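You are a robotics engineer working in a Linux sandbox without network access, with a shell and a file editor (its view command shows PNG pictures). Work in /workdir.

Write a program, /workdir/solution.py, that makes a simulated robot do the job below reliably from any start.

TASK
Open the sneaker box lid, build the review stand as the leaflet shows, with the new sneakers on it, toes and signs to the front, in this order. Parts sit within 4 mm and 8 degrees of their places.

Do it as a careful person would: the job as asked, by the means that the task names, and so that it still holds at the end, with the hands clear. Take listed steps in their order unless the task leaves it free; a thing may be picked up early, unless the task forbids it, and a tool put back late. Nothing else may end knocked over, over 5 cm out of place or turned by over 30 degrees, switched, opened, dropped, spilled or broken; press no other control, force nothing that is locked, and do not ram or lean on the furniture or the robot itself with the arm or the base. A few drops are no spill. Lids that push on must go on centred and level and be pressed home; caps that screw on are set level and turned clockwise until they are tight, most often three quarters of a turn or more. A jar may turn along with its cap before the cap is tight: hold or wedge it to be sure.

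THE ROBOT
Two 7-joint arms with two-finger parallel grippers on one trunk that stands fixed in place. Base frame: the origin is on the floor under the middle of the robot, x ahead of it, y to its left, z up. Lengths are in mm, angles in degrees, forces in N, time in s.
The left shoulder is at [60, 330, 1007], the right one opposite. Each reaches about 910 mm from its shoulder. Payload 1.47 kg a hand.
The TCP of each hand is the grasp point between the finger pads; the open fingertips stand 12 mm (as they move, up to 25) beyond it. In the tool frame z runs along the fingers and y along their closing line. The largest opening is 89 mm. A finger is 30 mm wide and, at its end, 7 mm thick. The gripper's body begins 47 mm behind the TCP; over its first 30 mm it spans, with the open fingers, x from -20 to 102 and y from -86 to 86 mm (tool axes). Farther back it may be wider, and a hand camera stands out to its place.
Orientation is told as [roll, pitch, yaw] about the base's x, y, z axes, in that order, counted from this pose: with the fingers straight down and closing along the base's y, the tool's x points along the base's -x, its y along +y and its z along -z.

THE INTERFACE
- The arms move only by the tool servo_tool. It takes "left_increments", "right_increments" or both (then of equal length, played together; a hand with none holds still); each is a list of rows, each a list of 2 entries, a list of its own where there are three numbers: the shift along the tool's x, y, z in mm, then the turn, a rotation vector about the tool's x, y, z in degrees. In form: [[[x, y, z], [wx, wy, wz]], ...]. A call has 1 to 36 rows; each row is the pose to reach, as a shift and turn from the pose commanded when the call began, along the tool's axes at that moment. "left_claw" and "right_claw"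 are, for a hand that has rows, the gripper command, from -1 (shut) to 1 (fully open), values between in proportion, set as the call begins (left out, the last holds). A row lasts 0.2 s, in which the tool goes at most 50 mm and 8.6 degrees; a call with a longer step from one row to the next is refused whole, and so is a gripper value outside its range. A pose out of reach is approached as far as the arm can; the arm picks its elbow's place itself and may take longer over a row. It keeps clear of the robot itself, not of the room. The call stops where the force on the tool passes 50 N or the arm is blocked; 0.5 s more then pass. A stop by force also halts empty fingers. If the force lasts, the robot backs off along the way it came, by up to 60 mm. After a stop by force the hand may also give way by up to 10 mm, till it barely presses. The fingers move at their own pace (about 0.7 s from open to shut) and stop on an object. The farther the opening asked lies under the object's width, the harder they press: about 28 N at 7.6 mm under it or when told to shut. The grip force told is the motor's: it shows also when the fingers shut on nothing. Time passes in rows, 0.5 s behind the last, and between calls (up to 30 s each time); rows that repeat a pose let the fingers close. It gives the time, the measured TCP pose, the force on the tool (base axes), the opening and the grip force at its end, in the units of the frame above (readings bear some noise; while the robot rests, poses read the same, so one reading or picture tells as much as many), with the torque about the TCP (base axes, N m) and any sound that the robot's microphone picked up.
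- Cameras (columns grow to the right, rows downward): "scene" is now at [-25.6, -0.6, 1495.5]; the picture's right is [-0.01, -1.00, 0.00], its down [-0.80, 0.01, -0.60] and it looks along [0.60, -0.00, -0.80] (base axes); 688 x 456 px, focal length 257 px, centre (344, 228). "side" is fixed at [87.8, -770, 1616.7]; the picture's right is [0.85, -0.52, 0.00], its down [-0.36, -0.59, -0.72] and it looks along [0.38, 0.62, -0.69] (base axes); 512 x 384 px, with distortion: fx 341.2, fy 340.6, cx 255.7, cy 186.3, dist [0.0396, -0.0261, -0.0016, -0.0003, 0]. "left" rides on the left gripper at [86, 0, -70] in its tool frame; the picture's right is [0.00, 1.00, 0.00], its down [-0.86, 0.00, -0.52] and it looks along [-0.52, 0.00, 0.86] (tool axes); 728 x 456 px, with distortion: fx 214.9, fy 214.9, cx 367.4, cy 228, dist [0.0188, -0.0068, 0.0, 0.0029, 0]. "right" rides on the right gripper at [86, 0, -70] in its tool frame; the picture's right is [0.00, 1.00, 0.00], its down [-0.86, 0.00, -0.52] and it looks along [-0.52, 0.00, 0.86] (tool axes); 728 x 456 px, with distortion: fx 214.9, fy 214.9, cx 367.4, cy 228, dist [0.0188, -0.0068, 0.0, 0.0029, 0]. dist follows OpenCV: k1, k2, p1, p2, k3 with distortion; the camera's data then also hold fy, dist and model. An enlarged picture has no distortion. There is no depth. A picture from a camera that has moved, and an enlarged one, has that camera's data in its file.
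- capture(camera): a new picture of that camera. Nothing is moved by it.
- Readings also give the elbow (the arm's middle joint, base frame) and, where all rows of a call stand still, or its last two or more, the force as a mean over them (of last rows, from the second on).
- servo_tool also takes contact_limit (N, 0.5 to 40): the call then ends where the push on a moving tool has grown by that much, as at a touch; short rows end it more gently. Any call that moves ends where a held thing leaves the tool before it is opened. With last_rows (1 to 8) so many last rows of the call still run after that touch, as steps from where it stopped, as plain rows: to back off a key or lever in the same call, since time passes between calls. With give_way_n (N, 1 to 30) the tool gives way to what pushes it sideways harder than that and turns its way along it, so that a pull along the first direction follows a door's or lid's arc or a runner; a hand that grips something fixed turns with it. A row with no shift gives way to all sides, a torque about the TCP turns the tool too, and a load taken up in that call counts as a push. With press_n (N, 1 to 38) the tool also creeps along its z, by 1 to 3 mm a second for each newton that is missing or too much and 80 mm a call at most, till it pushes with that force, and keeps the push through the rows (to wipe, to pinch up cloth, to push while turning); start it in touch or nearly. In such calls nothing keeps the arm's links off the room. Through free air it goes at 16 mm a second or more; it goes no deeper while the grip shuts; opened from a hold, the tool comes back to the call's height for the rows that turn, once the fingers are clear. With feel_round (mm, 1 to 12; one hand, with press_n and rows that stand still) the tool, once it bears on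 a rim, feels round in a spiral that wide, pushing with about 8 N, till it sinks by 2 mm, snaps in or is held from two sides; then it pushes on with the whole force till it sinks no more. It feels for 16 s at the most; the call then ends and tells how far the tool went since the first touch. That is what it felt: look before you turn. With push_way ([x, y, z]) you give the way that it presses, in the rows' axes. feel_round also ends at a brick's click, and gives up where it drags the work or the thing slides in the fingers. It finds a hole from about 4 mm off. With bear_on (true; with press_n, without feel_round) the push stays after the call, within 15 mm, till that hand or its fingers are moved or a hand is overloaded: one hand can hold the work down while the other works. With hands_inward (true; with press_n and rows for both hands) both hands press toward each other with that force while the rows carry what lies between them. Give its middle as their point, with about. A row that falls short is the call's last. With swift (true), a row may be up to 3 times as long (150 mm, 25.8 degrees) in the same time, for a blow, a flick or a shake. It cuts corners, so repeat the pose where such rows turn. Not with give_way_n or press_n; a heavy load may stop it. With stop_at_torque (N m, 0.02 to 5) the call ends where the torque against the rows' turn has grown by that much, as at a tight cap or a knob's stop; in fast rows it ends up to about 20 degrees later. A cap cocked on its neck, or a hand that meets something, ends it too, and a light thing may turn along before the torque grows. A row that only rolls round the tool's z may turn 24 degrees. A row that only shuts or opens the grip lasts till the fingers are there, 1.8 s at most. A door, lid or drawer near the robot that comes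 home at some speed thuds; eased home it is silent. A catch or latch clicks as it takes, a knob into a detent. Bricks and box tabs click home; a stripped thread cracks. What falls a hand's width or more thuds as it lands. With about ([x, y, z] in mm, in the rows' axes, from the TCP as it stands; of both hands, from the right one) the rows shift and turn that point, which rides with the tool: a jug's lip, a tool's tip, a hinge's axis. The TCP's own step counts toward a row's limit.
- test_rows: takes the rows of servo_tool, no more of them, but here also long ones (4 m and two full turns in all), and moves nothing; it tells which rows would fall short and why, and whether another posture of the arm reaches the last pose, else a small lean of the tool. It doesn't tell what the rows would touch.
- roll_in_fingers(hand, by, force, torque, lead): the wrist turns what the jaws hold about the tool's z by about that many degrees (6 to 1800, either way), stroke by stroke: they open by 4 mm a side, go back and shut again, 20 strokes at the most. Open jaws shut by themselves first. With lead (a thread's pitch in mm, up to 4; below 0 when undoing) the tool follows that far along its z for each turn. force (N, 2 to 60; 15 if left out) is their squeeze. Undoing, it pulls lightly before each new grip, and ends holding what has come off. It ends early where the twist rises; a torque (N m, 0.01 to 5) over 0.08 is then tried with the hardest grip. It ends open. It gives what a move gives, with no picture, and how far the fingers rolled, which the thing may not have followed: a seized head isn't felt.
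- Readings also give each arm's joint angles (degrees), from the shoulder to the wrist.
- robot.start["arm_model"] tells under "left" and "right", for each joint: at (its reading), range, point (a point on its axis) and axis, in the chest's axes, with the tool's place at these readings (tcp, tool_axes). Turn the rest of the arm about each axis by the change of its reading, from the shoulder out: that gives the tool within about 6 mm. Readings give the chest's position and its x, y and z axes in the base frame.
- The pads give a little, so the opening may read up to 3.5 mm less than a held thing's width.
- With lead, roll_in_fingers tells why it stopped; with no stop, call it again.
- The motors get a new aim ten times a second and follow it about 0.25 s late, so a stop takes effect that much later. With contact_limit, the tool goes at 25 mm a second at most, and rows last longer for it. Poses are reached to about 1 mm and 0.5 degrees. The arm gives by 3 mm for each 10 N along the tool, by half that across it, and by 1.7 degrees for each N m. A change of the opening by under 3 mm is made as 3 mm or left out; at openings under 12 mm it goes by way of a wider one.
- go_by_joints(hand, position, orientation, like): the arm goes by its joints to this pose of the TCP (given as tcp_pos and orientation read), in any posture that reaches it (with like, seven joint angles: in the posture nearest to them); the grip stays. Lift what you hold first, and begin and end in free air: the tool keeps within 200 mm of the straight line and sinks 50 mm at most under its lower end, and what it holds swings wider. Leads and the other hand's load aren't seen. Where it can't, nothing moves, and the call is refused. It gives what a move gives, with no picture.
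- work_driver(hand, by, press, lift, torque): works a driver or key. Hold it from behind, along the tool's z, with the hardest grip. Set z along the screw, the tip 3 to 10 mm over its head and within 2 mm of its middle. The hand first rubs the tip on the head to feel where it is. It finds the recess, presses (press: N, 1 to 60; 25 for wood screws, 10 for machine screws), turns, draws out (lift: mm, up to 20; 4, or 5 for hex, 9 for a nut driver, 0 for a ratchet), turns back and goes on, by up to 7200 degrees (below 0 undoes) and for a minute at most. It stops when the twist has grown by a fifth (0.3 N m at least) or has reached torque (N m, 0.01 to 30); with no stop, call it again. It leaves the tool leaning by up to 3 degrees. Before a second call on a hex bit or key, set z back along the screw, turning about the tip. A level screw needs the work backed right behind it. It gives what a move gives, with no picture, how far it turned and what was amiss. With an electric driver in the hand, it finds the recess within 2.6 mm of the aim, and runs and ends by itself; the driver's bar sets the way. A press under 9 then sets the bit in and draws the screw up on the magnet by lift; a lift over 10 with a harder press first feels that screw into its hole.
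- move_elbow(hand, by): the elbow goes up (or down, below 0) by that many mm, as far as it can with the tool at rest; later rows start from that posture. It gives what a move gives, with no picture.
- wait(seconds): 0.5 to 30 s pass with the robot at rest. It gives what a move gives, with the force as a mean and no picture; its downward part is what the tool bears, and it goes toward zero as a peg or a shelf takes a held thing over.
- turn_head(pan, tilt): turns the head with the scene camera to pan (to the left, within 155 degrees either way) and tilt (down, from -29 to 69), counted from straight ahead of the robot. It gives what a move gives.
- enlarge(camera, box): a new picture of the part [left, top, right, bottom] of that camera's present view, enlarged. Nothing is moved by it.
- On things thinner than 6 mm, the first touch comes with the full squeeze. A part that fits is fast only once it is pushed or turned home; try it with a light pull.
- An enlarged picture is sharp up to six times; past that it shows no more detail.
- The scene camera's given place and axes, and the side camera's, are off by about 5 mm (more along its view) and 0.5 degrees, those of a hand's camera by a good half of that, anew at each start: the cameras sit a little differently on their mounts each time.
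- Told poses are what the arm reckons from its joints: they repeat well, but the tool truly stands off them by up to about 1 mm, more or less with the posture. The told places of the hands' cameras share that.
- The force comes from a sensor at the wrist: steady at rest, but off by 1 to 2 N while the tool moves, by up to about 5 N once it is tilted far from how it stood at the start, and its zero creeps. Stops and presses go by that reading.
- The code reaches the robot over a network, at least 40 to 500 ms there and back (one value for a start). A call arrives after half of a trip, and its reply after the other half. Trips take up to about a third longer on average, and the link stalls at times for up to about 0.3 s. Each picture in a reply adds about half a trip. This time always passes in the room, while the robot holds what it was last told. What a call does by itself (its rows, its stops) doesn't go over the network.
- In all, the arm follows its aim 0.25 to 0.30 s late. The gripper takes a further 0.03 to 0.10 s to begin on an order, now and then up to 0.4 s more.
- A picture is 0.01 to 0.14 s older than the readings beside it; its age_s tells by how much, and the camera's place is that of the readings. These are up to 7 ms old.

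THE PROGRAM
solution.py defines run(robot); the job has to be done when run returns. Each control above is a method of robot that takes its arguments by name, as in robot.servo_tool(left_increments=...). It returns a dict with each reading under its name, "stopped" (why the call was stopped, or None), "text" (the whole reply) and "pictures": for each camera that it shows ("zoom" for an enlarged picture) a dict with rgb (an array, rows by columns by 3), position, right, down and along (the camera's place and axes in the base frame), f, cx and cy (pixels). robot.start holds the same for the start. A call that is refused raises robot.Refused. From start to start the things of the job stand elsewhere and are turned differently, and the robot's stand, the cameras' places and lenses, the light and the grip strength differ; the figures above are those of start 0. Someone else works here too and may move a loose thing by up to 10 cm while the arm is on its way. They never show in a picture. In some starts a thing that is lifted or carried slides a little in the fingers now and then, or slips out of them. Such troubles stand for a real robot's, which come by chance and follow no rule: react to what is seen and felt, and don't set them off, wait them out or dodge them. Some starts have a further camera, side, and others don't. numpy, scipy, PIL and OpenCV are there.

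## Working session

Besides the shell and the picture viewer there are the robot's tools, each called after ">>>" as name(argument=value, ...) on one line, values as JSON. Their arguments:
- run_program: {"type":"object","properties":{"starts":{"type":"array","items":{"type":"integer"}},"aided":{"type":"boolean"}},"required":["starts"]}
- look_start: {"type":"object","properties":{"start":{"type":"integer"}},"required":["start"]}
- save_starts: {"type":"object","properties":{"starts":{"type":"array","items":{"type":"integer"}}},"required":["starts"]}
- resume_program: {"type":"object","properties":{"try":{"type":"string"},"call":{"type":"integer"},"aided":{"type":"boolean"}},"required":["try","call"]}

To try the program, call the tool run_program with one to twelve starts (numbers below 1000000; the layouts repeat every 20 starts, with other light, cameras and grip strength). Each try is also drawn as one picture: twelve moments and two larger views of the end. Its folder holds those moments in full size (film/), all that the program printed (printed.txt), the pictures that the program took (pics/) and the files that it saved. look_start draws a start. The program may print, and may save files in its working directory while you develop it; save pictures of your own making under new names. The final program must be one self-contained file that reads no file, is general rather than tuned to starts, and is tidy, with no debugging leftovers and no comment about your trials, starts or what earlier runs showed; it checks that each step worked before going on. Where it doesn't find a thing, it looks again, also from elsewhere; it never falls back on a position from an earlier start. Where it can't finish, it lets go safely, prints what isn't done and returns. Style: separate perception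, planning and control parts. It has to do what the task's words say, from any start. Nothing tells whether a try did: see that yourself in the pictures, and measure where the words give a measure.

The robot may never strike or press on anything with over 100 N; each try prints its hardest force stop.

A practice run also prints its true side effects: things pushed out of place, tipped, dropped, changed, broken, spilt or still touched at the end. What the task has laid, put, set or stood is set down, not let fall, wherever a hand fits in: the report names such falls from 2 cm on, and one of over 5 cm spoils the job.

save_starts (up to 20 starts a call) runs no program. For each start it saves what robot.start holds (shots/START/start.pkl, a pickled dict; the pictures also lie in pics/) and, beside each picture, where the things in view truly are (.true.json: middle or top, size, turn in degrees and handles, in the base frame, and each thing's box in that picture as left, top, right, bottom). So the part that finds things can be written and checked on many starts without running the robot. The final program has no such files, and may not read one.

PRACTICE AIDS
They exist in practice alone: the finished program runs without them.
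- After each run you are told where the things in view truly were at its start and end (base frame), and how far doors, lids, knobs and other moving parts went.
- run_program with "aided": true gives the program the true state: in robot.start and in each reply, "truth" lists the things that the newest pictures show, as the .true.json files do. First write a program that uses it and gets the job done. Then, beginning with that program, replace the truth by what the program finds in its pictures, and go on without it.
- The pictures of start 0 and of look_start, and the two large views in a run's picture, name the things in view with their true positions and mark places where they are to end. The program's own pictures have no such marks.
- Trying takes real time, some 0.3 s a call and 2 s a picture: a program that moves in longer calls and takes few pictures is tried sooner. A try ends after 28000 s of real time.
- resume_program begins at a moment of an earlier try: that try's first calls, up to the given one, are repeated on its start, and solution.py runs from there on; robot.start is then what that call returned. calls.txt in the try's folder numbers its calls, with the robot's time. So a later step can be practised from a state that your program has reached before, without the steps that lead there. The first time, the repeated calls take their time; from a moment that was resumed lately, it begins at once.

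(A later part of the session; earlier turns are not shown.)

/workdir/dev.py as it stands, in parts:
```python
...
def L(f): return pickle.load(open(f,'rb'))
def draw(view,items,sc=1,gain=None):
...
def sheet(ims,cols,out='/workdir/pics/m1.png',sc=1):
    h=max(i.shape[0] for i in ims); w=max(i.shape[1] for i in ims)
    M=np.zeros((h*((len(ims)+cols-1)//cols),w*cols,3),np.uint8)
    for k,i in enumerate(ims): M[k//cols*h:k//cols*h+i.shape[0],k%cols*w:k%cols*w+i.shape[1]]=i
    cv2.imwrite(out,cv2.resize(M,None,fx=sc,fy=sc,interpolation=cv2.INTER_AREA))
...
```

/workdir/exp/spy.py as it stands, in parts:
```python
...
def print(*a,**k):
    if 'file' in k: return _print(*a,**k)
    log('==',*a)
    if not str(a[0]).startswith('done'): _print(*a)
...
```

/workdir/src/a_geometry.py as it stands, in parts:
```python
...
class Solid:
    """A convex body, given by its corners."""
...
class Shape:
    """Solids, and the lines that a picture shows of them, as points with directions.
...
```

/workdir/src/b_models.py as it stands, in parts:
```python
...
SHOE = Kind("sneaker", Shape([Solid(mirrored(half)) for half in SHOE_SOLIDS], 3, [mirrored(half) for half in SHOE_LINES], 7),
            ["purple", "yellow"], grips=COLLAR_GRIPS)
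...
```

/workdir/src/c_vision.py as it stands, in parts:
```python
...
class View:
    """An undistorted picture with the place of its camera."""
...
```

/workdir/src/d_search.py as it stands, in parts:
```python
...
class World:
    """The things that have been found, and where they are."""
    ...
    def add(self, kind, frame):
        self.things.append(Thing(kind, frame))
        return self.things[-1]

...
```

```bash
cd /workdir && cat src/g_control.py; cat exp/spy.py; cat ed.py dev.py b3.sh
```

```text
# ======================================================================================
# Control: the hands
# ======================================================================================

TOOL_AT_ZERO = np.diag([-1.0, 1.0, -1.0])


class Trouble(Exception):
    """A step did not go as it should."""


class Link:
    """The robot, with its newest readings."""

    def __init__(self, robot):
        self.robot, self.readings = robot, dict(robot.start)

    def call(self, name, **arguments):
        try:
            reply = getattr(self.robot, name)(**arguments)
        except self.robot.Refused as refusal:
            raise Trouble(f"the robot refused: {refusal}") from refusal
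        self.readings.update({key: value for key, value in reply.items() if key != "pictures"})
        return reply


class Hand:
    """One arm with its gripper. The load is the part that it holds, the hold that part's pose in the tool's frame."""

    def __init__(self, link, side):
        self.link, self.side = link, side
        chest = pose(link.readings["chest position"], np.transpose(link.readings["chest axes"]))
        self.arm = Arm(link.readings["arm_model"][side], chest)
        self.home = pose((400, np.copysign(400, self.arm.shoulder[1]), 1120), hand_axes(0))
        self.load = self.hold = self.grasp = None

    def reading(self, name):
        return np.array(self.link.readings[f"{self.side}_{name}"], float)

    @property
    def frame(self):
        axes = Rotation.from_euler("xyz", self.reading("orientation"), degrees=True).as_matrix()
        return pose(self.reading("tcp_pos"), axes @ TOOL_AT_ZERO)

    @property
    def gap(self):
        return float(np.clip(self.reading("finger_gap"), 0, FULL_GAP))

    def points(self, gap=None):
        """Points on the hand, as it is and at another opening, and on its load."""
        gaps = {round(self.gap), round(self.gap if gap is None else gap)}
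        return np.vstack([hand_points(one) for one in gaps] + ([apply(self.hold, self.load.kind.skin)] if self.load else []))

    def grips(self, width):
        return max(width - 4.5, 1.2) < self.gap < width + 4

    def rows(self, path):
        back, rows, last = inverse(self.frame), [], np.zeros(3)
        for frame in path:
            twist = turn_vector(back @ frame)
            last = min(twist, twist - 360 * unit(twist), key=lambda option: np.linalg.norm(option - last))
            rows.append([(back @ frame)[:3, 3].tolist(), last.tolist()])
        return {f"{self.side}_increments": rows}

    def play(self, path, gap=None, **options):
        """Runs through the poses; tells why the arm stopped, if it did."""
        if gap is not None:
            options[f"{self.side}_claw"] = float(np.clip(2 * gap / FULL_GAP - 1, -1, 1))
        while path:
            path = evenly([self.frame, path[0]], 49, 8.4) + path[1:]
            stopped = self.link.call("servo_tool", **self.rows(path[:36]), **options)["stopped"]
            if self.load and not self.grips(self.grasp.width):
                raise Trouble(f"the {self.load.kind.name} slipped out")
            if stopped:
                return stopped
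            path = path[36:]
        return None

    def slide(self, goal, step=30.0, **options):
        return self.play(evenly([self.frame, goal], step) + [goal], **options)

    def travel(self, path, gap=None):
        """Runs through free air and settles on the last pose."""
        stopped = self.play(path + path[-1:], gap)
        if not stopped and np.any(np.array(apart(self.frame, path[-1])) > (0.8, 0.5)):
            stopped = self.slide(path[-1])
        if stopped or np.any(np.array(apart(self.frame, path[-1])) > (4, 3)):
            raise Trouble(f"the {self.side} hand did not arrive: {stopped or 'out of reach'}")

    def can_follow(self, path):
        sparse = path[:-1][::len(path) // 35 + 1] + path[-1:]
        return not self.link.call("test_rows", **self.rows(sparse)).get(f"{self.side} hand would fall short")

    def unwind(self):
        """Goes home by the joints, into the plain posture there."""
        joints = self.arm.solve([self.home])[0][0]
        if np.abs(joints - self.reading("joint angles")).max() > 20:
            orientation = Rotation.from_matrix(self.home[:3, :3] @ TOOL_AT_ZERO).as_euler("xyz", degrees=True)
            self.link.call("go_by_joints", hand=self.side, position=self.home[:3, 3].tolist(),
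                           orientation=orientation.tolist(), like=joints.tolist())

    def set_gap(self, gap):
        self.play([self.frame], gap)

    def pinch(self, tool, width):
        """Comes down with open fingers and shuts them on a part."""
        self.travel(evenly([self.frame, backed_off(tool, 40)], 20))
        self.slide(tool, 5, contact_limit=5)
        if apart(self.frame, tool)[0] > 2.5:
            raise Trouble("the fingers met something on their way down")
        self.set_gap(0)
        if not self.grips(width):
            raise Trouble(f"the fingers shut to {self.gap:.0f} mm instead of {width:.0f}")

    def let_down(self, goal, depth):
        """Lowers the load until it stands, in a seat of this depth; tells whether it got there."""
        self.travel(evenly([self.frame, raised(goal, depth + 5)], 8))
        free, felt = self.reading("wrist_force"), False
        for _ in range(5):
            self.slide(raised(goal, -3), 2, contact_limit=6)
            height = self.frame[2, 3] - goal[2, 3]
            if height < 2.5:
                return True
            if height < depth - 3:
                goal = shifted(pose((*self.frame[:2, 3], goal[2, 3]), goal[:3, :3]), 0.2 * (self.reading("wrist_force") - free) * [1, 1, 0])
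            elif felt or not depth:
                return False
            else:
                felt = True
                self.play([self.frame] * 12, press_n=8, push_way=(-self.frame[2, :3]).tolist(), feel_round=5)
                goal = pose((*self.frame[:2, 3], goal[2, 3]), goal[:3, :3])
                if self.frame[2, 3] - goal[2, 3] < 2.5:
                    return True
        return height < depth / 2

    def let_go(self):
        """Opens the fingers; gives back the part, in the pose that it had in them."""
        thing, self.load = self.load, None
        thing.frame = self.frame @ self.hold
        self.set_gap(self.grasp.opening)
        return thing


class Body:
    """Both arms: one works while the other waits at its side."""

    def __init__(self, hands, planner):
        self.hands, self.planner, self.working = hands, planner, None

    def park(self, hand):
        path = self.planner.route(hand.side, hand.frame, hand.home, hand.points())
        if path and hand.can_follow(path):
            hand.travel(path)
        else:
            hand.slide(raised(hand.frame, max(1080 - hand.frame[2, 3], 0)))
        hand.unwind()
        self.working = None

    def go(self, side, goal, gap=None, onward=()):
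        """Takes a hand to a pose, in a posture from which it can go on through the onward poses."""
        hand = self.hands[side]
        if self.working not in (None, hand):
            self.park(self.working)
        for _ in range(2):
            path = self.planner.route(side, hand.frame, goal, hand.points(gap))
            if path and hand.can_follow(path + list(onward)):
                self.working = hand
                hand.travel(path, gap)
                return hand
            self.park(hand)
        raise Trouble(f"the {side} hand finds no way")


# ---------------- development only
import pickle,time,traceback
np.set_printoptions(precision=1,suppress=True,linewidth=200)
NAMES={'short stand post':SHORT_POST,'long stand post':LONG_POST,'sign mast':MAST,'score plate':PLATE,'toe rest':TOE_REST,'heel rest':HEEL_REST,'title sign':SIGN,'stand base':BASE,'right trail sneaker':SHOE,'left trail sneaker':SHOE}
KINDS={k:v for k,v in globals().items() if isinstance(v,Kind)}; KNAME={v:k for k,v in KINDS.items()}
class Spy: truth=[]; clock=0; calls=0; fit=None; job=None; log=open('log.txt','w'); looks={}
def log(*a): print(f'{Spy.clock:5.0f} #{Spy.calls}',*a,file=Spy.log,flush=True)
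def wrapm(cls,name):
    def deco(f):
        old=getattr(cls,name); setattr(cls,name,lambda *a,**k:f(old,*a,**k))
    return deco
def err(kind,frame):
    c=[t for t in Spy.truth if NAMES.get(t['name']) is kind]
    if not c: return ''
    m=apply(frame,[0,0,44] if kind is SHOE else kind.shape.middle); t=min(c,key=lambda t:np.linalg.norm(t['centre']-m))
    period=360/max(1,len([w for w in kind.twins if w[2,2]>.9]))
    dy=(heading(frame)-(t['yaw']+(180 if kind is SHOE else 90))+period/2)%period-period/2
    return f"ERR{m-t['centre']} yaw{dy:.0f} tilt {lean(frame):.1f}/{t['tilt']}"+(' '+t['name'][:5] if kind is SHOE else '')
@wrapm(Link,'call')
def _(old,s,name,**k):
    r=old(s,name,**k); Spy.clock=r.get('clock',Spy.clock); Spy.calls+=1
    if r.get('truth'): Spy.truth=r['truth']+[t for t in Spy.truth if Spy.calls-Spy.tcall<2 and t not in r['truth']] if hasattr(Spy,'tcall') else r['truth']; Spy.tcall=Spy.calls
    if name=='test_rows':
        bad=[(q,r[q]) for q in r if 'fall short' in q and r[q]]
        if bad: log('   TEST',str(bad)[:250])
    elif r.get('stopped') or r.get('sound') or name=='go_by_joints' or any('out of reach' in q for q in r): log('   ',name,str(r.get('stopped'))[:110],r.get('sound') or '',[q for q in r if 'out of reach' in q] or '')
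    return r
_fit=fit_kind
def fit_kind(*a,**k): Spy.fit=_fit(*a,**k); return Spy.fit
_best=best_fit
def best_fit(f): Spy.fit=_best(f); return Spy.fit
@wrapm(Eyes,'look')
def _(old,s,*a):
    v=old(s,*a); v.number=Spy.calls
    Spy.looks[Spy.calls]=dict(camera=v.camera,mounts=dict(s.mounts),own=[([q.corners for q in sh.solids],f) for sh,f in v.own],things=[(KNAME.get(t.kind),t.frame) for t in Spy.job.world.things],truth=Spy.truth,
        hands={h:(H.frame,H.gap,H.hold,H.load and KNAME[H.load.kind]) for h,H in s.hands.items()})
    pickle.dump(Spy.looks,open('looks.pkl','wb')); return v
@wrapm(World,'track')
def _(old,s,views,t,*a):
    f=t.frame; r=old(s,views,t,*a); log('  track',t.kind.name,[v.number for v in views],r,f'{Spy.fit.score:.2f} n{Spy.fit.count}',np.array(apart(f,Spy.fit.frame)),err(t.kind,Spy.fit.frame)); return r
@wrapm(World,'fits')
def _(old,s,views,k,*a):
    r=old(s,views,k,*a); log('  fits',k.name,[v.number for v in views],[round(float(f.score),2) for f in r[:5]],r[0].frame[:3,3] if r else ''); return r
@wrapm(World,'add')
def _(old,s,k,f):
    log('  add',k.name,f[:3,3],round(heading(f)),err(k,f)); return old(s,k,f)
@wrapm(Scout,'calibrate')
def _(old,s,side):
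    r=old(s,side); m=s.eyes.mounts[side]; log('calibrated',side,f'{Spy.fit.score:.2f}',m[:3,3],turn_vector(m),err(BASE,Spy.fit.frame)); return r
@wrapm(Planner,'next_move')
def _(old,s,*a):
    m,d=old(s,*a); log('MOVE',m and (m.thing.kind.name,m.side,round(m.cost),'direct' if d else f'stage {m.place[:3,3]}',f'tilt {180-lean(m.thing.frame@m.grasp.tool):.0f}>{180-lean(m.place@m.grasp.tool):.0f} w{m.grasp.width} at {m.thing.middle} margin {s.margin}')); return m,d
@wrapm(Hand,'pinch')
def _(old,s,tool,w):
    try: old(s,tool,w)
    finally: log('  pinch',s.gap,s.frame[:3,3]-tool[:3,3],s.reading('joint angles').round())
@wrapm(Hand,'let_down')
def _(old,s,goal,d):
    Spy.goal=goal; Spy.free=s.reading('wrist_force')
    try: r=old(s,goal,d)
    finally: Spy.goal=None
    log('  let_down',r,s.frame[:3,3]-goal[:3,3],s.gap); return r
@wrapm(Hand,'play')
def _(old,s,*a,**k):
    r=old(s,*a,**k)
    if getattr(Spy,'goal',None) is not None and k: log('    down','feel' if 'feel_round' in k else '',s.frame[:3,3]-Spy.goal[:3,3],s.reading('wrist_force')-Spy.free)
    return r
@wrapm(Job,'measure_hold')
def _(old,s,h,views):
    a=h.hold; e=err(h.load.kind,h.frame@a); old(s,h,views); d=Spy.fit.frame@inverse(h.frame@a); d=inverse(h.frame)@d@h.frame
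    log('  hold',[v.number for v in views],f'{Spy.fit.score:.2f} n{Spy.fit.count}',d[:3,3],turn_vector(d),'was',e,'now',err(h.load.kind,h.frame@h.hold))
@wrapm(Job,'check')
def _(old,s,h,step,t):
    r=old(s,h,step,t); d=inverse(s.seat_of(step))@Spy.fit.frame; log('  CHECK',step.name,r,f'{Spy.fit.score:.2f} n{Spy.fit.count}',d[:3,3],turn_vector(d),err(t.kind,Spy.fit.frame)); return r
@wrapm(Job,'__init__')
def _(old,s,robot): Spy.job=s; Spy.truth=robot.start.get('truth',[]); old(s,robot)
_print=print
def print(*a,**k):
    if 'file' in k: return _print(*a,**k)
    log('==',*a)
    if not str(a[0]).startswith('done'): _print(*a)
_run=run
def run(robot):
    try: _run(robot)
    except Exception: log(traceback.format_exc()); raise
    _print('clock',Spy.clock,'calls',Spy.calls,'looks',len(Spy.looks),'cpu',round(time.process_time()))
def sub(p,a,b):
    p=[f for f in __import__('glob').glob('/workdir/src/*.py') if f.split('/')[-1].startswith(p+'_')][0]
    s=open(p).read(); assert s.count(a)==1,(p,a,s.count(a)); open(p,'w').write(s.replace(a,b))
def swap(p,start,end,new):
    p=[f for f in __import__('glob').glob('/workdir/src/*.py') if f.split('/')[-1].startswith(p+'_')][0]
    s=open(p).read(); assert s.count(start)==1,(start,s.count(start)); i=s.index(start); j=s.index(end,i+len(start)) if end else len(s)
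    open(p,'w').write(s[:i]+new+s[j:])
import glob,pickle,json
SRC=''.join(open(f).read() for f in sorted(glob.glob('/workdir/src/*.py')))
exec(compile(SRC,'/workdir/solution.py','exec'))
np.set_printoptions(precision=2,suppress=True,linewidth=150)
def L(f): return pickle.load(open(f,'rb'))
def draw(view,items,sc=1,gain=None):
    im=view.rgb[...,::-1].copy()
    if gain: im=cv2.convertScaleAbs(im,alpha=gain)
    im=cv2.resize(im,None,fx=sc,fy=sc,interpolation=cv2.INTER_CUBIC)
    for k,(sh,fr) in enumerate(items):
        P=apply(fr,sh.points[sh.seen_from(apply(inverse(fr),view.eye))])
        for u,v in (view.project(P)+.5)*sc-.5:
            if abs(u)<5000 and abs(v)<5000: cv2.circle(im,(int(u*16),int(v*16)),14,[(0,255,0),(255,255,0),(255,0,255)][k%3],-1,cv2.LINE_AA,4)
    return im
def sheet(ims,cols,out='/workdir/pics/m1.png',sc=1):
    h=max(i.shape[0] for i in ims); w=max(i.shape[1] for i in ims)
    M=np.zeros((h*((len(ims)+cols-1)//cols),w*cols,3),np.uint8)
    for k,i in enumerate(ims): M[k//cols*h:k//cols*h+i.shape[0],k%cols*w:k%cols*w+i.shape[1]]=i
    cv2.imwrite(out,cv2.resize(M,None,fx=sc,fy=sc,interpolation=cv2.INTER_AREA))
def fit_dims(groups,maker,par,free,calibrate=(),stages=(3,2,1.2,.8,.6),viewfree=0.,quiet=False):
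    """groups: list of (views, frame); maker(**par)->Shape"""
    par=dict(par); names=list(calibrate); allv=[v for g in groups for v in g[0]]
    for w in stages:
      for it in range(3):
        S=maker(**par); D=[]
        for k in free:
            for e in (1e-3,-1e-3):
                S2=maker(**{**par,k:par[k]+e})
                if len(S2.points)==len(S.points):
                    from scipy.spatial import cKDTree
                    D.append((S2.points[cKDTree(S2.points).query(S.points)[1]]-S.points)/e); break
            else: D.append(0*S.points)
        n=len(free)+6*len(names); N=n+3*len(allv); A=np.eye(N)*1e-2; b=np.zeros(N); sup=[]
        for i,nm in enumerate(names): A[len(free)+6*i:len(free)+6*i+6,len(free)+6*i:len(free)+6*i+6]+=np.diag([.1]*3+[5]*3)
        A[n:,n:]+=np.eye(N-n)*(1/max(viewfree,1e-3)**2); vi=0
        for views,F in groups:
          for v in views:
            vi+=1; Fv=shifted(F,getattr(v,'off',0))
            t=Trace(v,S,Fv,(),2*w)
            if not len(t.points): continue
            idx=cKDTree(S.points).query(t.points)[1] if free else None
            m,wt=t.pull(Fv,w*.6); bp,bm=t.slopes(Fv,F[:3,3]); J=np.zeros((len(m),N))
            for j,d in enumerate(D): J[:,j]=np.sum(bp[:,:3]*(d[idx]@F[:3,:3].T),1)
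            for i,nm in enumerate(names): J[:,len(free)+6*i:len(free)+6*i+6]=bm*(nm==v.camera)
            J[:,n+3*vi-3:n+3*vi]=bp[:,:3]; b[n+3*vi-3:n+3*vi]-=getattr(v,'off',np.zeros(3))/max(viewfree,1e-3)**2
            wt2=wt/(.3*t.scale+.3)**2; A+=J.T@(J*wt2[:,None]); b+=J.T@(wt2*m); sup.append(wt.mean())
        s=np.linalg.solve(A,b)
        for j,k in enumerate(free): par[k]+=s[j]
        for i,nm in enumerate(names):
            c=s[len(free)+6*i:len(free)+6*i+6]; m=allv[0].mounts; m[nm]=m.get(nm,np.eye(4))@pose(c[:3],turn(c[3:]))
        for i,v in enumerate(allv): v.off=getattr(v,'off',0)+s[n+3*i:n+3*i+3]
    if not quiet: print({k:round(float(par[k]),2) for k in free},np.round(sup,2))
    return par
cd /workdir; cat src/*.py exp/spy.py > solution.py; python3 -m pyflakes solution.py 2>/dev/null | grep -v "redefinition\|unused"
```

```bash
cd /workdir && cat src/h_job.py
```

```text
# ======================================================================================
# The job: looking about
# ======================================================================================

class Scout:
    """Moves the cameras about to find things and to measure them."""

    ANGLES = ((-60, 15), (60, 15), (0, 40), (-90, 35), (90, 35), (0, 10))
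    WORKSPACE = np.array([620.0, 0, 750])
    ZONES = ((50, -310, 0), (50, 30, 0), (50, 370, 0))

    def __init__(self, eyes, world, planner, body):
        self.eyes, self.world, self.planner, self.body = eyes, world, planner, body

    def nearer_side(self, target):
        laden = [side for side, hand in self.body.hands.items() if hand.load]
        return laden[0] if laden else "left" if target[1] > 120 else "right"

    def view_from(self, side, target, distance, angles, half):
        hand = self.body.hands[side]
        gap = None if hand.load else FULL_GAP
        tool = self.planner.viewpoint(side, target, distance, *angles, hand.points(gap))
        if tool is not None:
            self.body.go(side, tool, gap)
        return self.eyes.look(side, target, half)

    def rounds(self, target, half, side=None):
        """Yields views of a place, the head's and two of a hand's, and each time one from another angle."""
        side, views = side or self.nearer_side(target), []
        for angles in self.ANGLES:
            views = views[-1:] + [self.view_from(side, target, max(1.5 * half, 300), angles, half)]
            if len(views) == 2:
                yield views + [self.eyes.look("scene", target, half)]

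    def find_fixture(self, kind, views, spots, height, headings, least):
        """The pose of a large thing: from the views at hand, or else from the hands' cameras as well."""
        places = np.c_[spots, np.full(len(spots), height)]
        for views in itertools.chain([views], self.rounds(self.WORKSPACE, 420)):
            fits = self.world.fits(views, kind, places, [np.eye(4)], headings)
            if fits and fits[0].score > least:
                return fits[0].frame
        raise Trouble(f"the {kind.name} is not to be seen")

    def calibrate(self, side):
        """Measures the base and the mount of a hand's camera together."""
        base, mounts = self.world.of(BASE)[0], self.eyes.mounts
        for _ in range(3):
            mounts.pop(side, None)
            views = [self.view_from(side, apply(base.frame, BASE_TOP * EZ), 320, angles, 200) for angles in ((75, 5), (0, 15), (-75, 5))]
            self.world.track(views[-1:], base, 120)
            fit = fit_kind(views, BASE, base.frame, self.world.screens(base), FLAT, 6, [side])
            if fit.score > self.world.SURE:
                base.move(fit.frame)
                return views
        raise Trouble("the base can't be measured")

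    def survey(self):
        world, mounts = self.world, self.eyes.mounts
        self.eyes.face(self.WORKSPACE)
        wide, spots = self.eyes.look("scene", self.WORKSPACE, 420), grid(range(330, 1001, 8), range(-450, 601, 8))
        for kind, height, headings in ((BOX, BOARD_TOP, range(-40, 41, 5)), (BASE, BOARD_TOP, None), (LEAFLET, BOARD_TOP - 6, range(-30, 31, 3))):
            world.add(kind, self.find_fixture(kind, [wide], spots, height, headings, 0.35))
        base = world.of(BASE)[0]
        rough = base.frame
        views = self.calibrate("right")
        if apart(rough, base.frame)[0] < 30:
            mounts["scene"] = inverse(wide.told) @ base.frame @ inverse(rough) @ wide.frame
        spots = base.frame[:2, 3] + grid(range(-150, 151, 5), range(-330, 331, 5))
        board = self.find_fixture(BOARD, [wide], spots, BOARD_TOP, np.arange(-15, 15.1, 1), 0.2)
        ground = [world.add(kind, board) for kind in (MAT, RACK, TABLE, CLUTTER)]
        for k, round_views in enumerate(self.rounds(apply(board, self.ZONES[0]), 260, "right")):
            if k == 0:
                board = fit_kind(views + round_views[:2], BOARD, board, world.screens(*ground), reach=10).frame
                for thing in ground:
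                    thing.frame = board
                both = Kind("base and board", joined([(BASE.shape, base.frame), (BOARD.shape, board)]))
                fit_kind([wide, round_views[-1]], both, np.eye(4), world.screens(base, *ground), [1e-3] * 6, 4, ["scene"])
                for kind in (BOX, LEAFLET):
                    world.track([wide], world.of(kind)[0], 30)
            places = world.floor(apply(board, grid(range(-180, 290, 3), range(-620, -40, 3), [0]))[:, :2])
            for kind, count in PARTS.items():
                world.find(round_views, kind, count, places, kind.rests[:None if k else 2 if kind is SHORT_POST else 1])
            if k == 2 or all(len(world.of(kind)) == count for kind, count in PARTS.items()):
                break
        for kind, count in PARTS.items():
            self.search_table(kind, count)
        self.calibrate("left")

    def search(self, kind, count, centre, span, rests, tries):
        """Looks around a place, again and again, until the world holds as many of the kind as the count."""
        places = self.world.floor(centre[:2] + grid(*[np.arange(-span, span + 1, 3)] * 2))
        for views in itertools.islice(self.rounds(places.mean(0), span + 0.5 * kind.shape.radius), tries):
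            self.world.find(views, kind, count, places, rests)
            if len(self.world.of(kind)) == count:
                break

    def search_table(self, kind, count):
        for zone in self.ZONES:
            if len(self.world.of(kind)) < count:
                self.search(kind, count, apply(self.world.of(MAT)[0].frame, zone), 270, kind.rests, 3)
        if len(self.world.of(kind)) < count:
            raise Trouble(f"a {kind.name} is not to be seen")

    def recover(self, thing):
        """Finds a part that is no longer where it was, and enters it into the world again."""
        self.world.things = self.world.others(thing)
        count = len(self.world.of(thing.kind)) + 1
        self.search(thing.kind, count, thing.middle, 130, thing.kind.rests, 2)
        self.search_table(thing.kind, count)
        thing.frame = self.world.things.pop().frame
        self.world.things.append(thing)

    def relocate(self, thing):
        """Measures a large thing from above, and looks for it nearby if it has been moved."""
        if not any(self.world.track(views, thing, 130) for views in self.rounds(thing.middle, 250)):
            raise Trouble(f"the {thing.kind.name} is not to be seen")

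    def glance(self, side, target, half):
        """Views of a place by a hand, from where it stands, and by the head."""
        return [self.eyes.look(camera, target, half) for camera in (side, "scene")]


# ======================================================================================
# The job: its steps
# ======================================================================================

class Job:
    TRIES = 12

    def __init__(self, robot):
        link = Link(robot)
        self.hands = {side: Hand(link, side) for side in SIDES}
        self.world = World()
        self.planner = Planner({side: hand.arm for side, hand in self.hands.items()}, self.world)
        self.body = Body(self.hands, self.planner)
        self.eyes = Eyes(link, self.hands)
        self.scout = Scout(self.eyes, self.world, self.planner, self.body)
        self.steps, self.placed, self.meant, self.lost = leaflet_steps(), {}, {}, []

    @property
    def base(self):
        return self.world.of(BASE)[0]

    def run(self):
        for hand in self.hands.values():
            hand.unwind()
        self.scout.survey()
        self.persist("open the lid", self.open_lid)
        for step in self.steps:
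            self.persist(f"place the {step.name}", functools.partial(self.mount, step))
            if step.kind is PLATE:
                self.persist("turn the base to the front", self.face_front)

    def persist(self, name, action):
        """Repeats an action until it tells that its work is done."""
        self.planner.banned.clear()
        for _ in range(self.TRIES):
            try:
                self.free_hands()
                while self.lost:
                    self.scout.recover(self.lost[-1])
                    self.lost.pop()
                if action():
                    print("done:", name)
                    return
            except Trouble as trouble:
                print(f"trying to {name}: {trouble}")
        raise Trouble(f"could not {name}")

    def free_hands(self):
        """Notes a load that has slipped out, and sets down one that is still held."""
        for hand in self.hands.values():
            if hand.load and not hand.grips(hand.grasp.width):
                self.lost.append(hand.let_go())
            elif hand.load:
                held = Move(0, hand.load, hand.side, Grasp(inverse(hand.hold), hand.grasp.width), None)
                move = self.planner.set_aside([held], self.world.things)
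                if move is None:
                    raise Trouble(f"there is no room for the {hand.load.kind.name}")
                self.stage(hand, move.place)

    def open_lid(self):
        if not self.world.of(LID):
            box = self.world.of(BOX)[0]
            self.scout.relocate(box)
            side, path = self.planner.lid_stroke(box)
            hand, planned = self.body.go(side, path[0], LID_GAP, path[1:]), box.frame
            if not self.world.track(self.scout.glance(side, box.middle, 190), box) or apart(planned, box.frame)[0] > 6:
                return False
            path = [box.frame @ inverse(planned) @ frame for frame in path]
            stopped = hand.play(evenly([hand.frame] + path[:3], 5) + evenly(path[2:], 20))
            hand.slide(raised(hand.frame, 150) if not stopped else hand.frame @ pose(-60 * EZ))
            box.kind, box.riders = OPEN_BOX, [self.world.add(LID, box.frame @ pose(HINGE, rx(-LID_OPEN)))]
        box = self.world.of(OPEN_BOX)[0]
        for views in itertools.islice(self.scout.rounds(box.middle, 220), 3):
            self.world.track(views, box, 40)
            self.world.find(views, SHOE, 2, self.world.floor(apply(box.frame, grid(range(-30, 31, 3), range(-90, 91, 3), [0]))[:, :2]), SHOE.rests[:1])
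            if len(self.world.of(SHOE)) == 2:
                shoes = self.world.of(SHOE)
                shoes = sorted(shoes, key=lambda shoe: -apply(inverse(shoes[0].frame), shoe.middle)[1])
                self.meant = dict(zip([step for step in self.steps if step.kind is SHOE], shoes))
                return True
        if not self.world.of(SHOE):
            self.world.things = self.world.others(*box.riders)
            box.kind, box.riders = BOX, []
        return False

    def face_front(self):
        base, plate = self.base, self.placed[self.steps[0]]
        way = self.planner.base_way(base)
        if not way:
            return True
        pick, count = self.planner.base_stroke(base, plate, way)
        if pick is None:
            raise Trouble("no hand can lead the base")
        grip = inverse(base.frame) @ raised(plate.frame @ pick.grasp.tool, 2)
        hand = self.body.go(pick.side, self.hover(pick), pick.grasp.opening)
        planned = base.frame
        if self.world.track([self.eyes.look(pick.side, plate.middle, 130)], base) and apart(planned, base.frame)[0] < 6:
            self.grab(hand, pick)
            hand.play([frame @ grip for frame in way[:count]])
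            hand.set_gap(pick.grasp.opening)
            base.move(hand.frame @ inverse(grip))
            hand.slide(raised(hand.frame, 70))
        self.scout.relocate(base)
        return False

    def seat_of(self, step):
        """A step's place: on the base, or on top of its post as that truly stands."""
        seat = self.base.frame @ step.seat
        if step.under:
            post = self.placed[step.under]
            seat[:2, 3] = apply(post.frame, post.kind.shape.high[2] * EZ)[:2]
        return seat

    def mount(self, step):
        """Makes one move toward a step; tells whether its part now sits in its place."""
        loose = [thing for thing in self.world.things if thing.kind in PARTS and thing not in self.placed.values()]
        choices = [self.meant[step]] if step in self.meant else [thing for thing in loose if thing.kind is step.kind]
        move, direct = self.planner.next_move(choices, self.seat_of(step), loose)
        if move is None:
            self.planner.banned.clear()
            self.lost += choices
            raise Trouble("no grasp fits")
        try:
            hand = self.take(move)
            if hand and direct:
                self.insert(hand, step, inverse(self.seat_of(step)) @ move.place)
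                return self.check(hand, step, move.thing)
            if hand:
                self.stage(hand, move.place)
            return False
        except Trouble:
            self.planner.banned.add((move.side, move.grasp))
            raise

    @staticmethod
    def hover(move):
        """The tool's pose above a part, with the fingertips higher than it."""
        tool = move.thing.frame @ move.grasp.tool
        return backed_off(tool, max(60, move.thing.corners[:, 2].max() - tool[2, 3] + 50))

    def grab(self, hand, move):
        try:
            hand.pinch(move.thing.frame @ move.grasp.tool, move.grasp.width)
        except Trouble:
            hand.set_gap(move.grasp.opening)
            hand.slide(self.hover(move), 10)
            raise

    def take(self, move):
        """Picks a part up after a last look; gives the hand, or nothing if the part wasn't where it was planned for."""
        thing, planned = move.thing, move.thing.frame
        hand = self.body.go(move.side, self.hover(move), move.grasp.opening, [planned @ move.grasp.tool])
        if not self.world.track([self.eyes.look(move.side, thing.middle, thing.kind.shape.radius + 35)], thing):
            self.lost.append(thing)
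            return None
        if np.any(np.array(apart(planned, thing.frame)) > (6, 8)):
            return None
        self.grab(hand, move)
        hand.load, hand.hold, hand.grasp = thing, inverse(move.grasp.tool), move.grasp
        self.world.things.remove(thing)
        hand.travel(evenly([hand.frame, raised(hand.frame, 24)], 4) + evenly([raised(hand.frame, 24), raised(hand.frame, 45)], 10))
        return hand

    def measure_hold(self, hand, views):
        """Corrects the hold by the pictures: a part can slide and swing between the pads, but hardly across them."""
        kind = hand.load.kind
        for view in views:
            view.own = [screen for screen in view.own if screen[0] is not kind.shape]
        spread = (4, 3, 4, 3, 4, 4) if kind is SHOE else (3, 0.3, 3, 0.3, 4, 0.3)
        fit = best_fit(fit_kind(views, kind, hand.frame @ hand.hold, self.world.screens(), spread, reach, basis=hand.frame)
                       for reach in (2, 6))
        if fit.score > 0.35:
            hand.hold = inverse(hand.frame) @ fit.frame

    def insert(self, hand, step, twin):
        def goal():
            return self.seat_of(step) @ twin @ inverse(hand.hold)

        for _ in range(4):
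            aim = goal()
            self.body.go(hand.side, raised(aim, step.depth + 24), onward=[aim])
            views = self.scout.glance(hand.side, self.seat_of(step)[:3, 3] + 30 * EZ, 150)
            if not self.world.track(views[:1], self.base):
                self.scout.relocate(self.base)
                continue
            self.measure_hold(hand, views)
            if np.any(np.array(apart(aim, goal())) > (8, 8)):
                continue
            if step.kind is SHOE:
                short = shifted(goal(), -6 * self.base.frame[:3, 0])
                hand.travel(evenly([hand.frame, raised(short, step.depth + 10)], 8))
                hand.slide(raised(short, 5), 4, contact_limit=4)
            if hand.let_down(goal(), 0 if step.kind is SHOE else step.depth):
                self.release(hand)
                return
            hand.slide(raised(aim, step.depth + 24), 8)
        raise Trouble("it does not go in")

    def stage(self, hand, place):
        goal = place @ inverse(hand.hold)
        depth = HOLE_DEPTH if clearance(place[None, :3, 3] + 9 * EZ, self.world.of(RACK)) < 0 else 0
        self.body.go(hand.side, raised(goal, depth + 24), onward=[goal])
        self.measure_hold(hand, self.scout.glance(hand.side, place[:3, 3] + 30 * EZ, 120))
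        if not hand.let_down(place @ inverse(hand.hold), depth):
            hand.slide(raised(goal, depth + 24), 8)
            raise Trouble("it does not come to stand")
        self.release(hand)

    def release(self, hand):
        thing = hand.let_go()
        self.world.things.append(thing)
        hand.slide(self.hover(Move(0, thing, hand.side, Grasp(inverse(hand.hold), 0), None)), 10)

    def check(self, hand, step, thing):
        """Whether the part is seen to sit in its place; if so it counts as part of the stand."""
        seat, shoe = self.seat_of(step), step.kind is SHOE
        views = self.scout.glance(hand.side, thing.middle, max(thing.kind.shape.radius + 35, 110))
        self.world.track(views[:1], self.base)
        seat = self.seat_of(step)
        spread = (8, 8, 2, 2, 2, 5) if shoe else (1.5, 1.5, 3, 2, 2, 2) if step.under else (0.3, 0.3, 3, 1.5, 1.5, 1.5)
        fit = fit_kind(views, thing.kind, seat, self.world.screens(thing), spread, 4, basis=seat)
        distance, angle = apart(fit.frame, seat)
        if fit.score < 0.35:
            self.lost.append(thing)
            return False
        thing.frame = fit.frame
        if distance > 2.5 or angle > 4:
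            return False
        self.placed[step] = thing
        self.base.riders.append(thing)
        return True

    def finish(self):
        """Leaves both hands empty and out of the way."""
        self.free_hands()
        if self.body.working:
            self.body.park(self.body.working)


def run(robot):
    job = Job(robot)
    try:
        job.run()
    except Trouble as trouble:
        print("given up:", trouble)
    job.finish()
    print("not done:", [step.name for step in job.steps if step not in job.placed])
```

View /workdir/runs/021_start2/film.png

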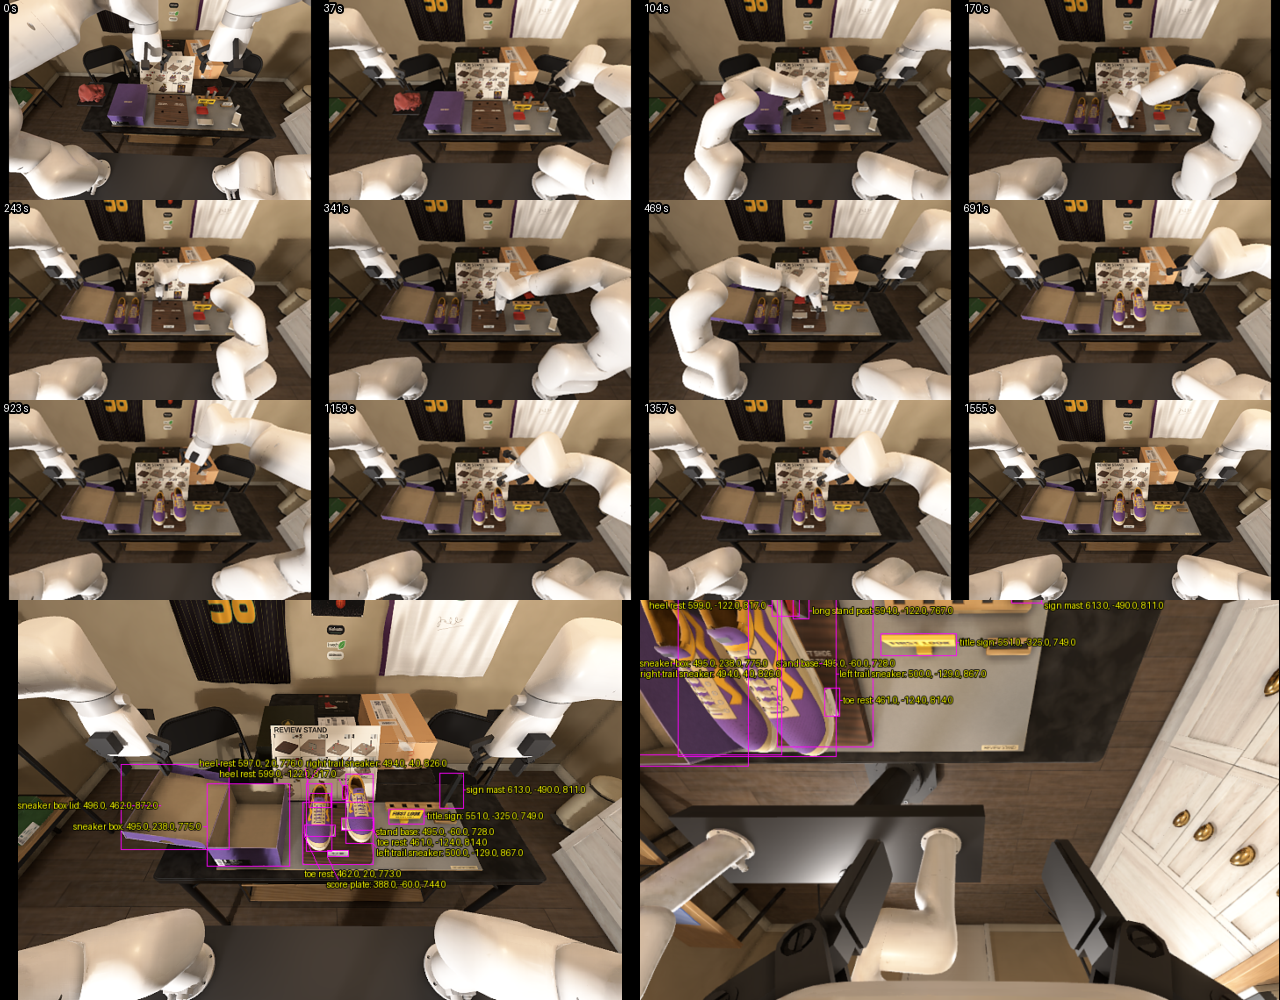

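```bash
cd /workdir && ls runs/021_start2 && ls runs/021_start2/pics | grep png | wc -l && ls runs/021_start2/pics | head -8 && sed -n '275,335p' runs/021_start2/calls.txt | cut -c1-170
```

```text
calls.txt
film
film.png
log.txt
looks.pkl
pics
printed.txt
solution.py
177
000_left.json
000_left.png
000_right.json
000_right.png
000_scene.json
000_scene.png
000_side.json
000_side.png
275 477.0 s servo_tool
276 479.5 s servo_tool
277 479.8 s enlarge
278 480.1 s enlarge
279 480.6 s test_rows
280 484.3 s servo_tool
281 485.4 s servo_tool
282 485.7 s enlarge
283 487.2 s servo_tool
284 488.4 s servo_tool
285 491.1 s servo_tool
286 492.4 s servo_tool
287 495.2 s servo_tool
288 495.5 s test_rows
289 499.1 s servo_tool
290 499.3 s enlarge
291 499.6 s enlarge
292 501.2 s servo_tool
293 502.3 s servo_tool
294 504.2 s servo_tool
295 505.4 s servo_tool
296 507.3 s servo_tool
297 508.4 s servo_tool
298 510.9 s servo_tool
299 511.1 s enlarge
300 511.4 s enlarge
301 511.9 s test_rows
302 516.3 s servo_tool
303 517.4 s servo_tool
304 517.8 s test_rows
305 522.8 s servo_tool
306 523.0 s enlarge
307 524.5 s servo_tool
308 525.6 s servo_tool
309 528.3 s servo_tool
310 529.4 s servo_tool
311 532.1 s servo_tool
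312 532.5 s test_rows
313 536.0 s servo_tool
314 537.1 s servo_tool
315 537.3 s enlarge
316 537.7 s enlarge
317 538.2 s test_rows
318 539.9 s servo_tool
319 540.1 s enlarge
320 540.5 s enlarge
321 542.1 s servo_tool
322 543.9 s servo_tool
323 545.2 s servo_tool
324 546.4 s servo_tool
325 548.3 s servo_tool
326 550.1 s servo_tool
327 552.6 s servo_tool
328 552.8 s enlarge
329 553.2 s enlarge
330 553.6 s test_rows
331 555.8 s servo_tool
332 557.0 s servo_tool
333 557.1 s enlarge
334 557.7 s test_rows
335 559.5 s servo_tool
```

```bash
cd /workdir && ls runs/021_start2/pics | grep png | sed -n '5,12p' && cat runs/021_start2/pics/00[1-3]_zoom.json | head -30
cat >> dev.py <<'E'
def load_run(folder):
    looks=L(folder+'/looks.pkl'); files=sorted(glob.glob(folder+'/pics/*_zoom.png')); assert len(files)>=len(looks)-1,(len(files),len(looks))
    for n,f in zip(sorted(looks),files): looks[n]['file']=f
    return looks
def view_of(looks,n,mounts=None):
    d=looks[n]; j=json.load(open(d['file'][:-3]+'json')); j['rgb']=cv2.imread(d['file'])[...,::-1]
    v=View(j,d['camera'],dict(d['mounts']) if mounts is None else mounts); v.number=n
    v.own=[(Shape([Solid(c) for c in cs],lines=[]),f) for cs,f in d['own']]
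    return v
def world_at(looks,n):
    w=World()
    for k,f in looks[n]['things']:
        if k: w.add(globals()[k],f)
    return w
E
cat > t22.py <<'E'
from dev import *
looks=load_run('runs/021_start2'); ims=[]
for n in (290,291,315,316,319,320):
    v=view_of(looks,n); h=[h for h in looks[n]['hands'].values() if h[3]][0]
    ims.append(draw(v,[(SHOE.shape,h[0]@h[2])]))
sheet(ims,2)
E
python3 t22.py
```

```text
005_scene.png
006_zoom.png
011_zoom.png
015_zoom.png
018_zoom.png
023_zoom.png
028_zoom.png
029_zoom.pngcat: 'runs/021_start2/pics/00[1-3]_zoom.json': No such file or directory
```

View /workdir/pics/m1.png

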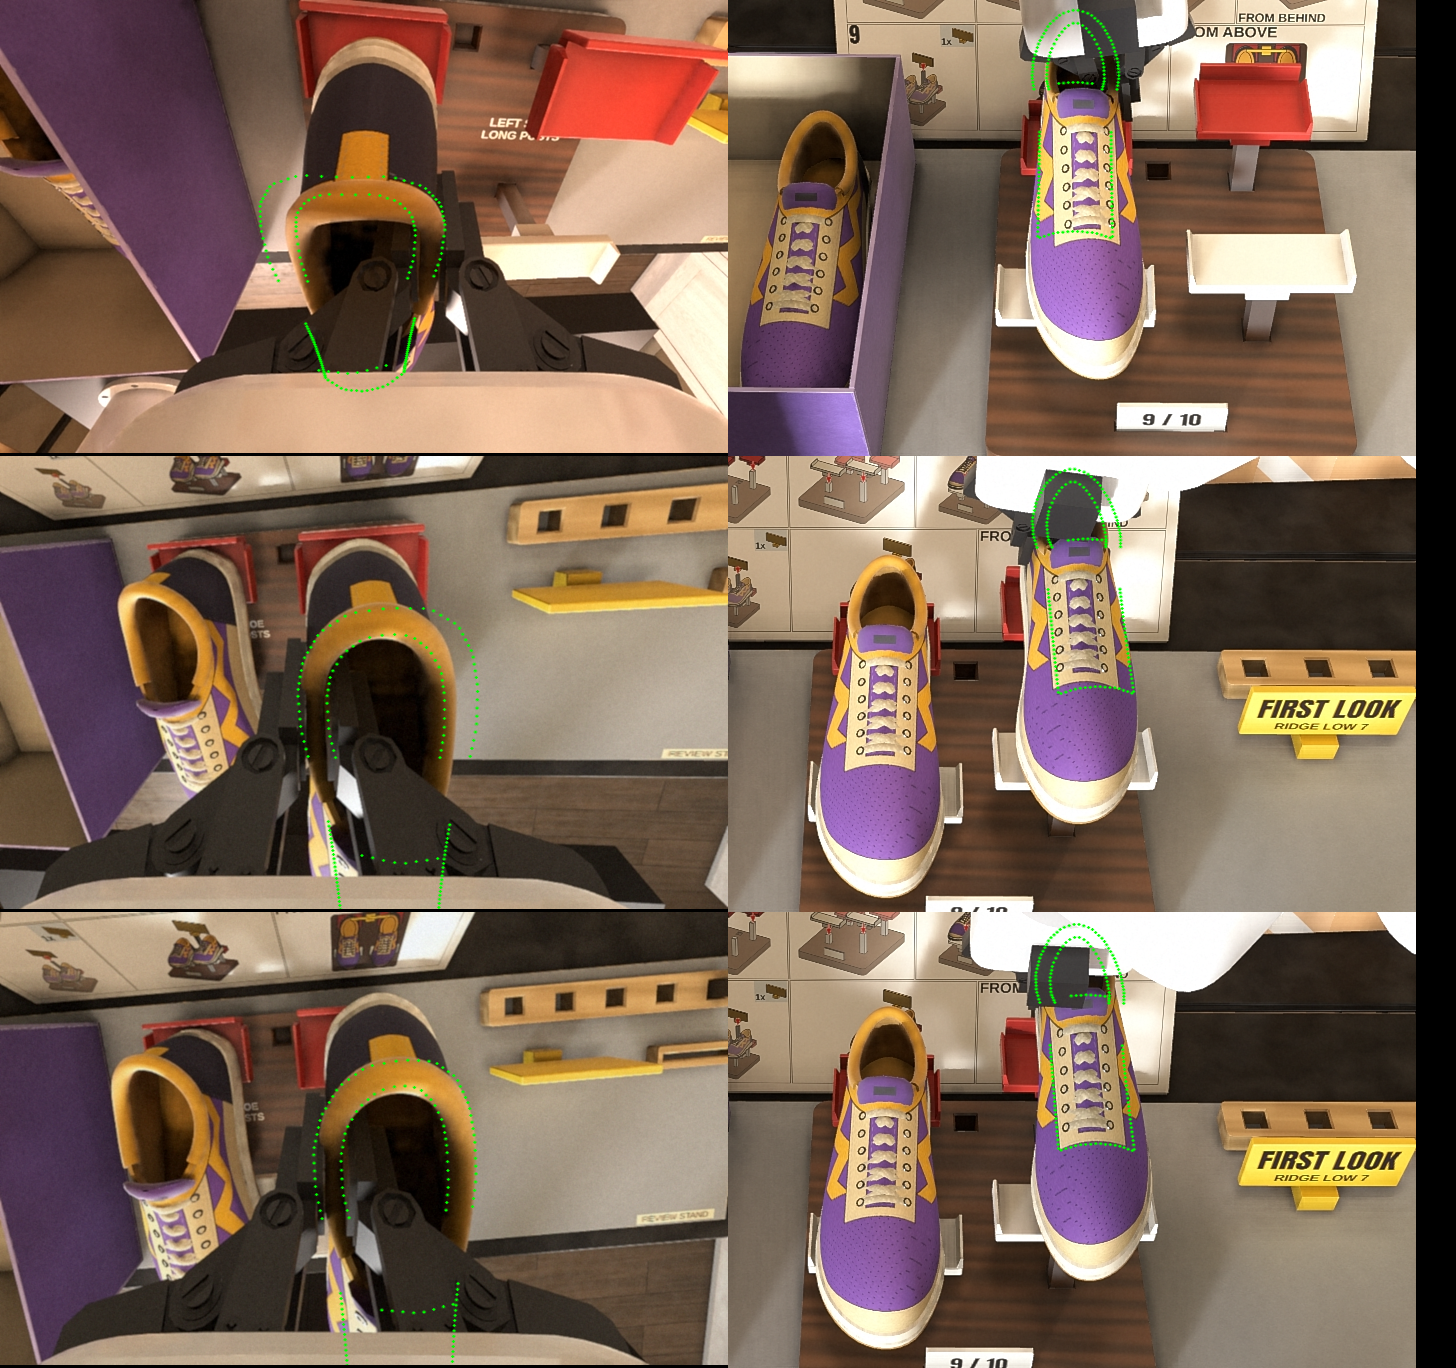

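```bash
cd /workdir && cat > t22.py <<'E'
from dev import *
import sys
looks=load_run('runs/021_start2'); ims=[]
for n in map(int,sys.argv[2:]):
    v=view_of(looks,n); im=v.rgb[...,::-1].copy(); cv2.putText(im,str(n),(5,20),0,.7,(0,255,0),2); ims.append(im)
sheet(ims,int(sys.argv[1]))
print([(n,looks[n]['camera'][0]) for n in looks if n>300])
E
python3 t22.py 2 328 329 333 336 339 343
```

```text
[(306, 'r'), (315, 'r'), (316, 's'), (319, 'r'), (320, 's'), (328, 'r'), (329, 's'), (333, 'r'), (336, 'r'), (339, 'r'), (343, 'r'), (347, 'r'), (351, 'r'), (352, 's'), (355, 'r'), (356, 's'), (360, 'r'), (363, 'r'), (364, 's'), (367, 'r'), (368, 's'), (371, 'r'), (372, 's'), (376, 'r'), (379, 'r'), (380, 's'), (384, 'r'), (385, 's'), (392, 'l'), (395, 'l'), (396, 's'), (399, 'l'), (400, 's'), (405, 'r'), (408, 'r'), (409, 's'), (412, 'r'), (413, 's'), (417, 'r'), (418, 's'), (422, 'r'), (425, 'r'), (426, 's'), (430, 'r'), (431, 's'), (439, 'l'), (443, 'l'), (444, 's'), (447, 'l'), (448, 's'), (455, 'r'), (458, 'r'), (459, 's'), (462, 'r'), (463, 's'), (466, 'r'), (467, 's'), (471, 'r'), (475, 'r'), (476, 's'), (479, 'r'), (480, 's'), (487, 'l'), (490, 'l'), (491, 's'), (494, 'l'), (495, 's'), (498, 'l'), (501, 'l'), (502, 's'), (505, 'l'), (506, 's'), (512, 'r'), (515, 'r'), (516, 's'), (519, 'r'), (520, 's'), (523, 'r'), (524, 's'), (528, 'r'), (531, 'r'), (532, 's'), (535, 'r'), (536, 's'), (544, 'l'), (548, 'l'), (549, 's'), (552, 'l'), (553, 's'), (560, 'r'), (564, 'r'), (565, 's'), (569, 'r'), (570, 's'), (574, 'r'), (575, 's'), (579, 'r'), (582, 'r'), (583, 's')]
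```

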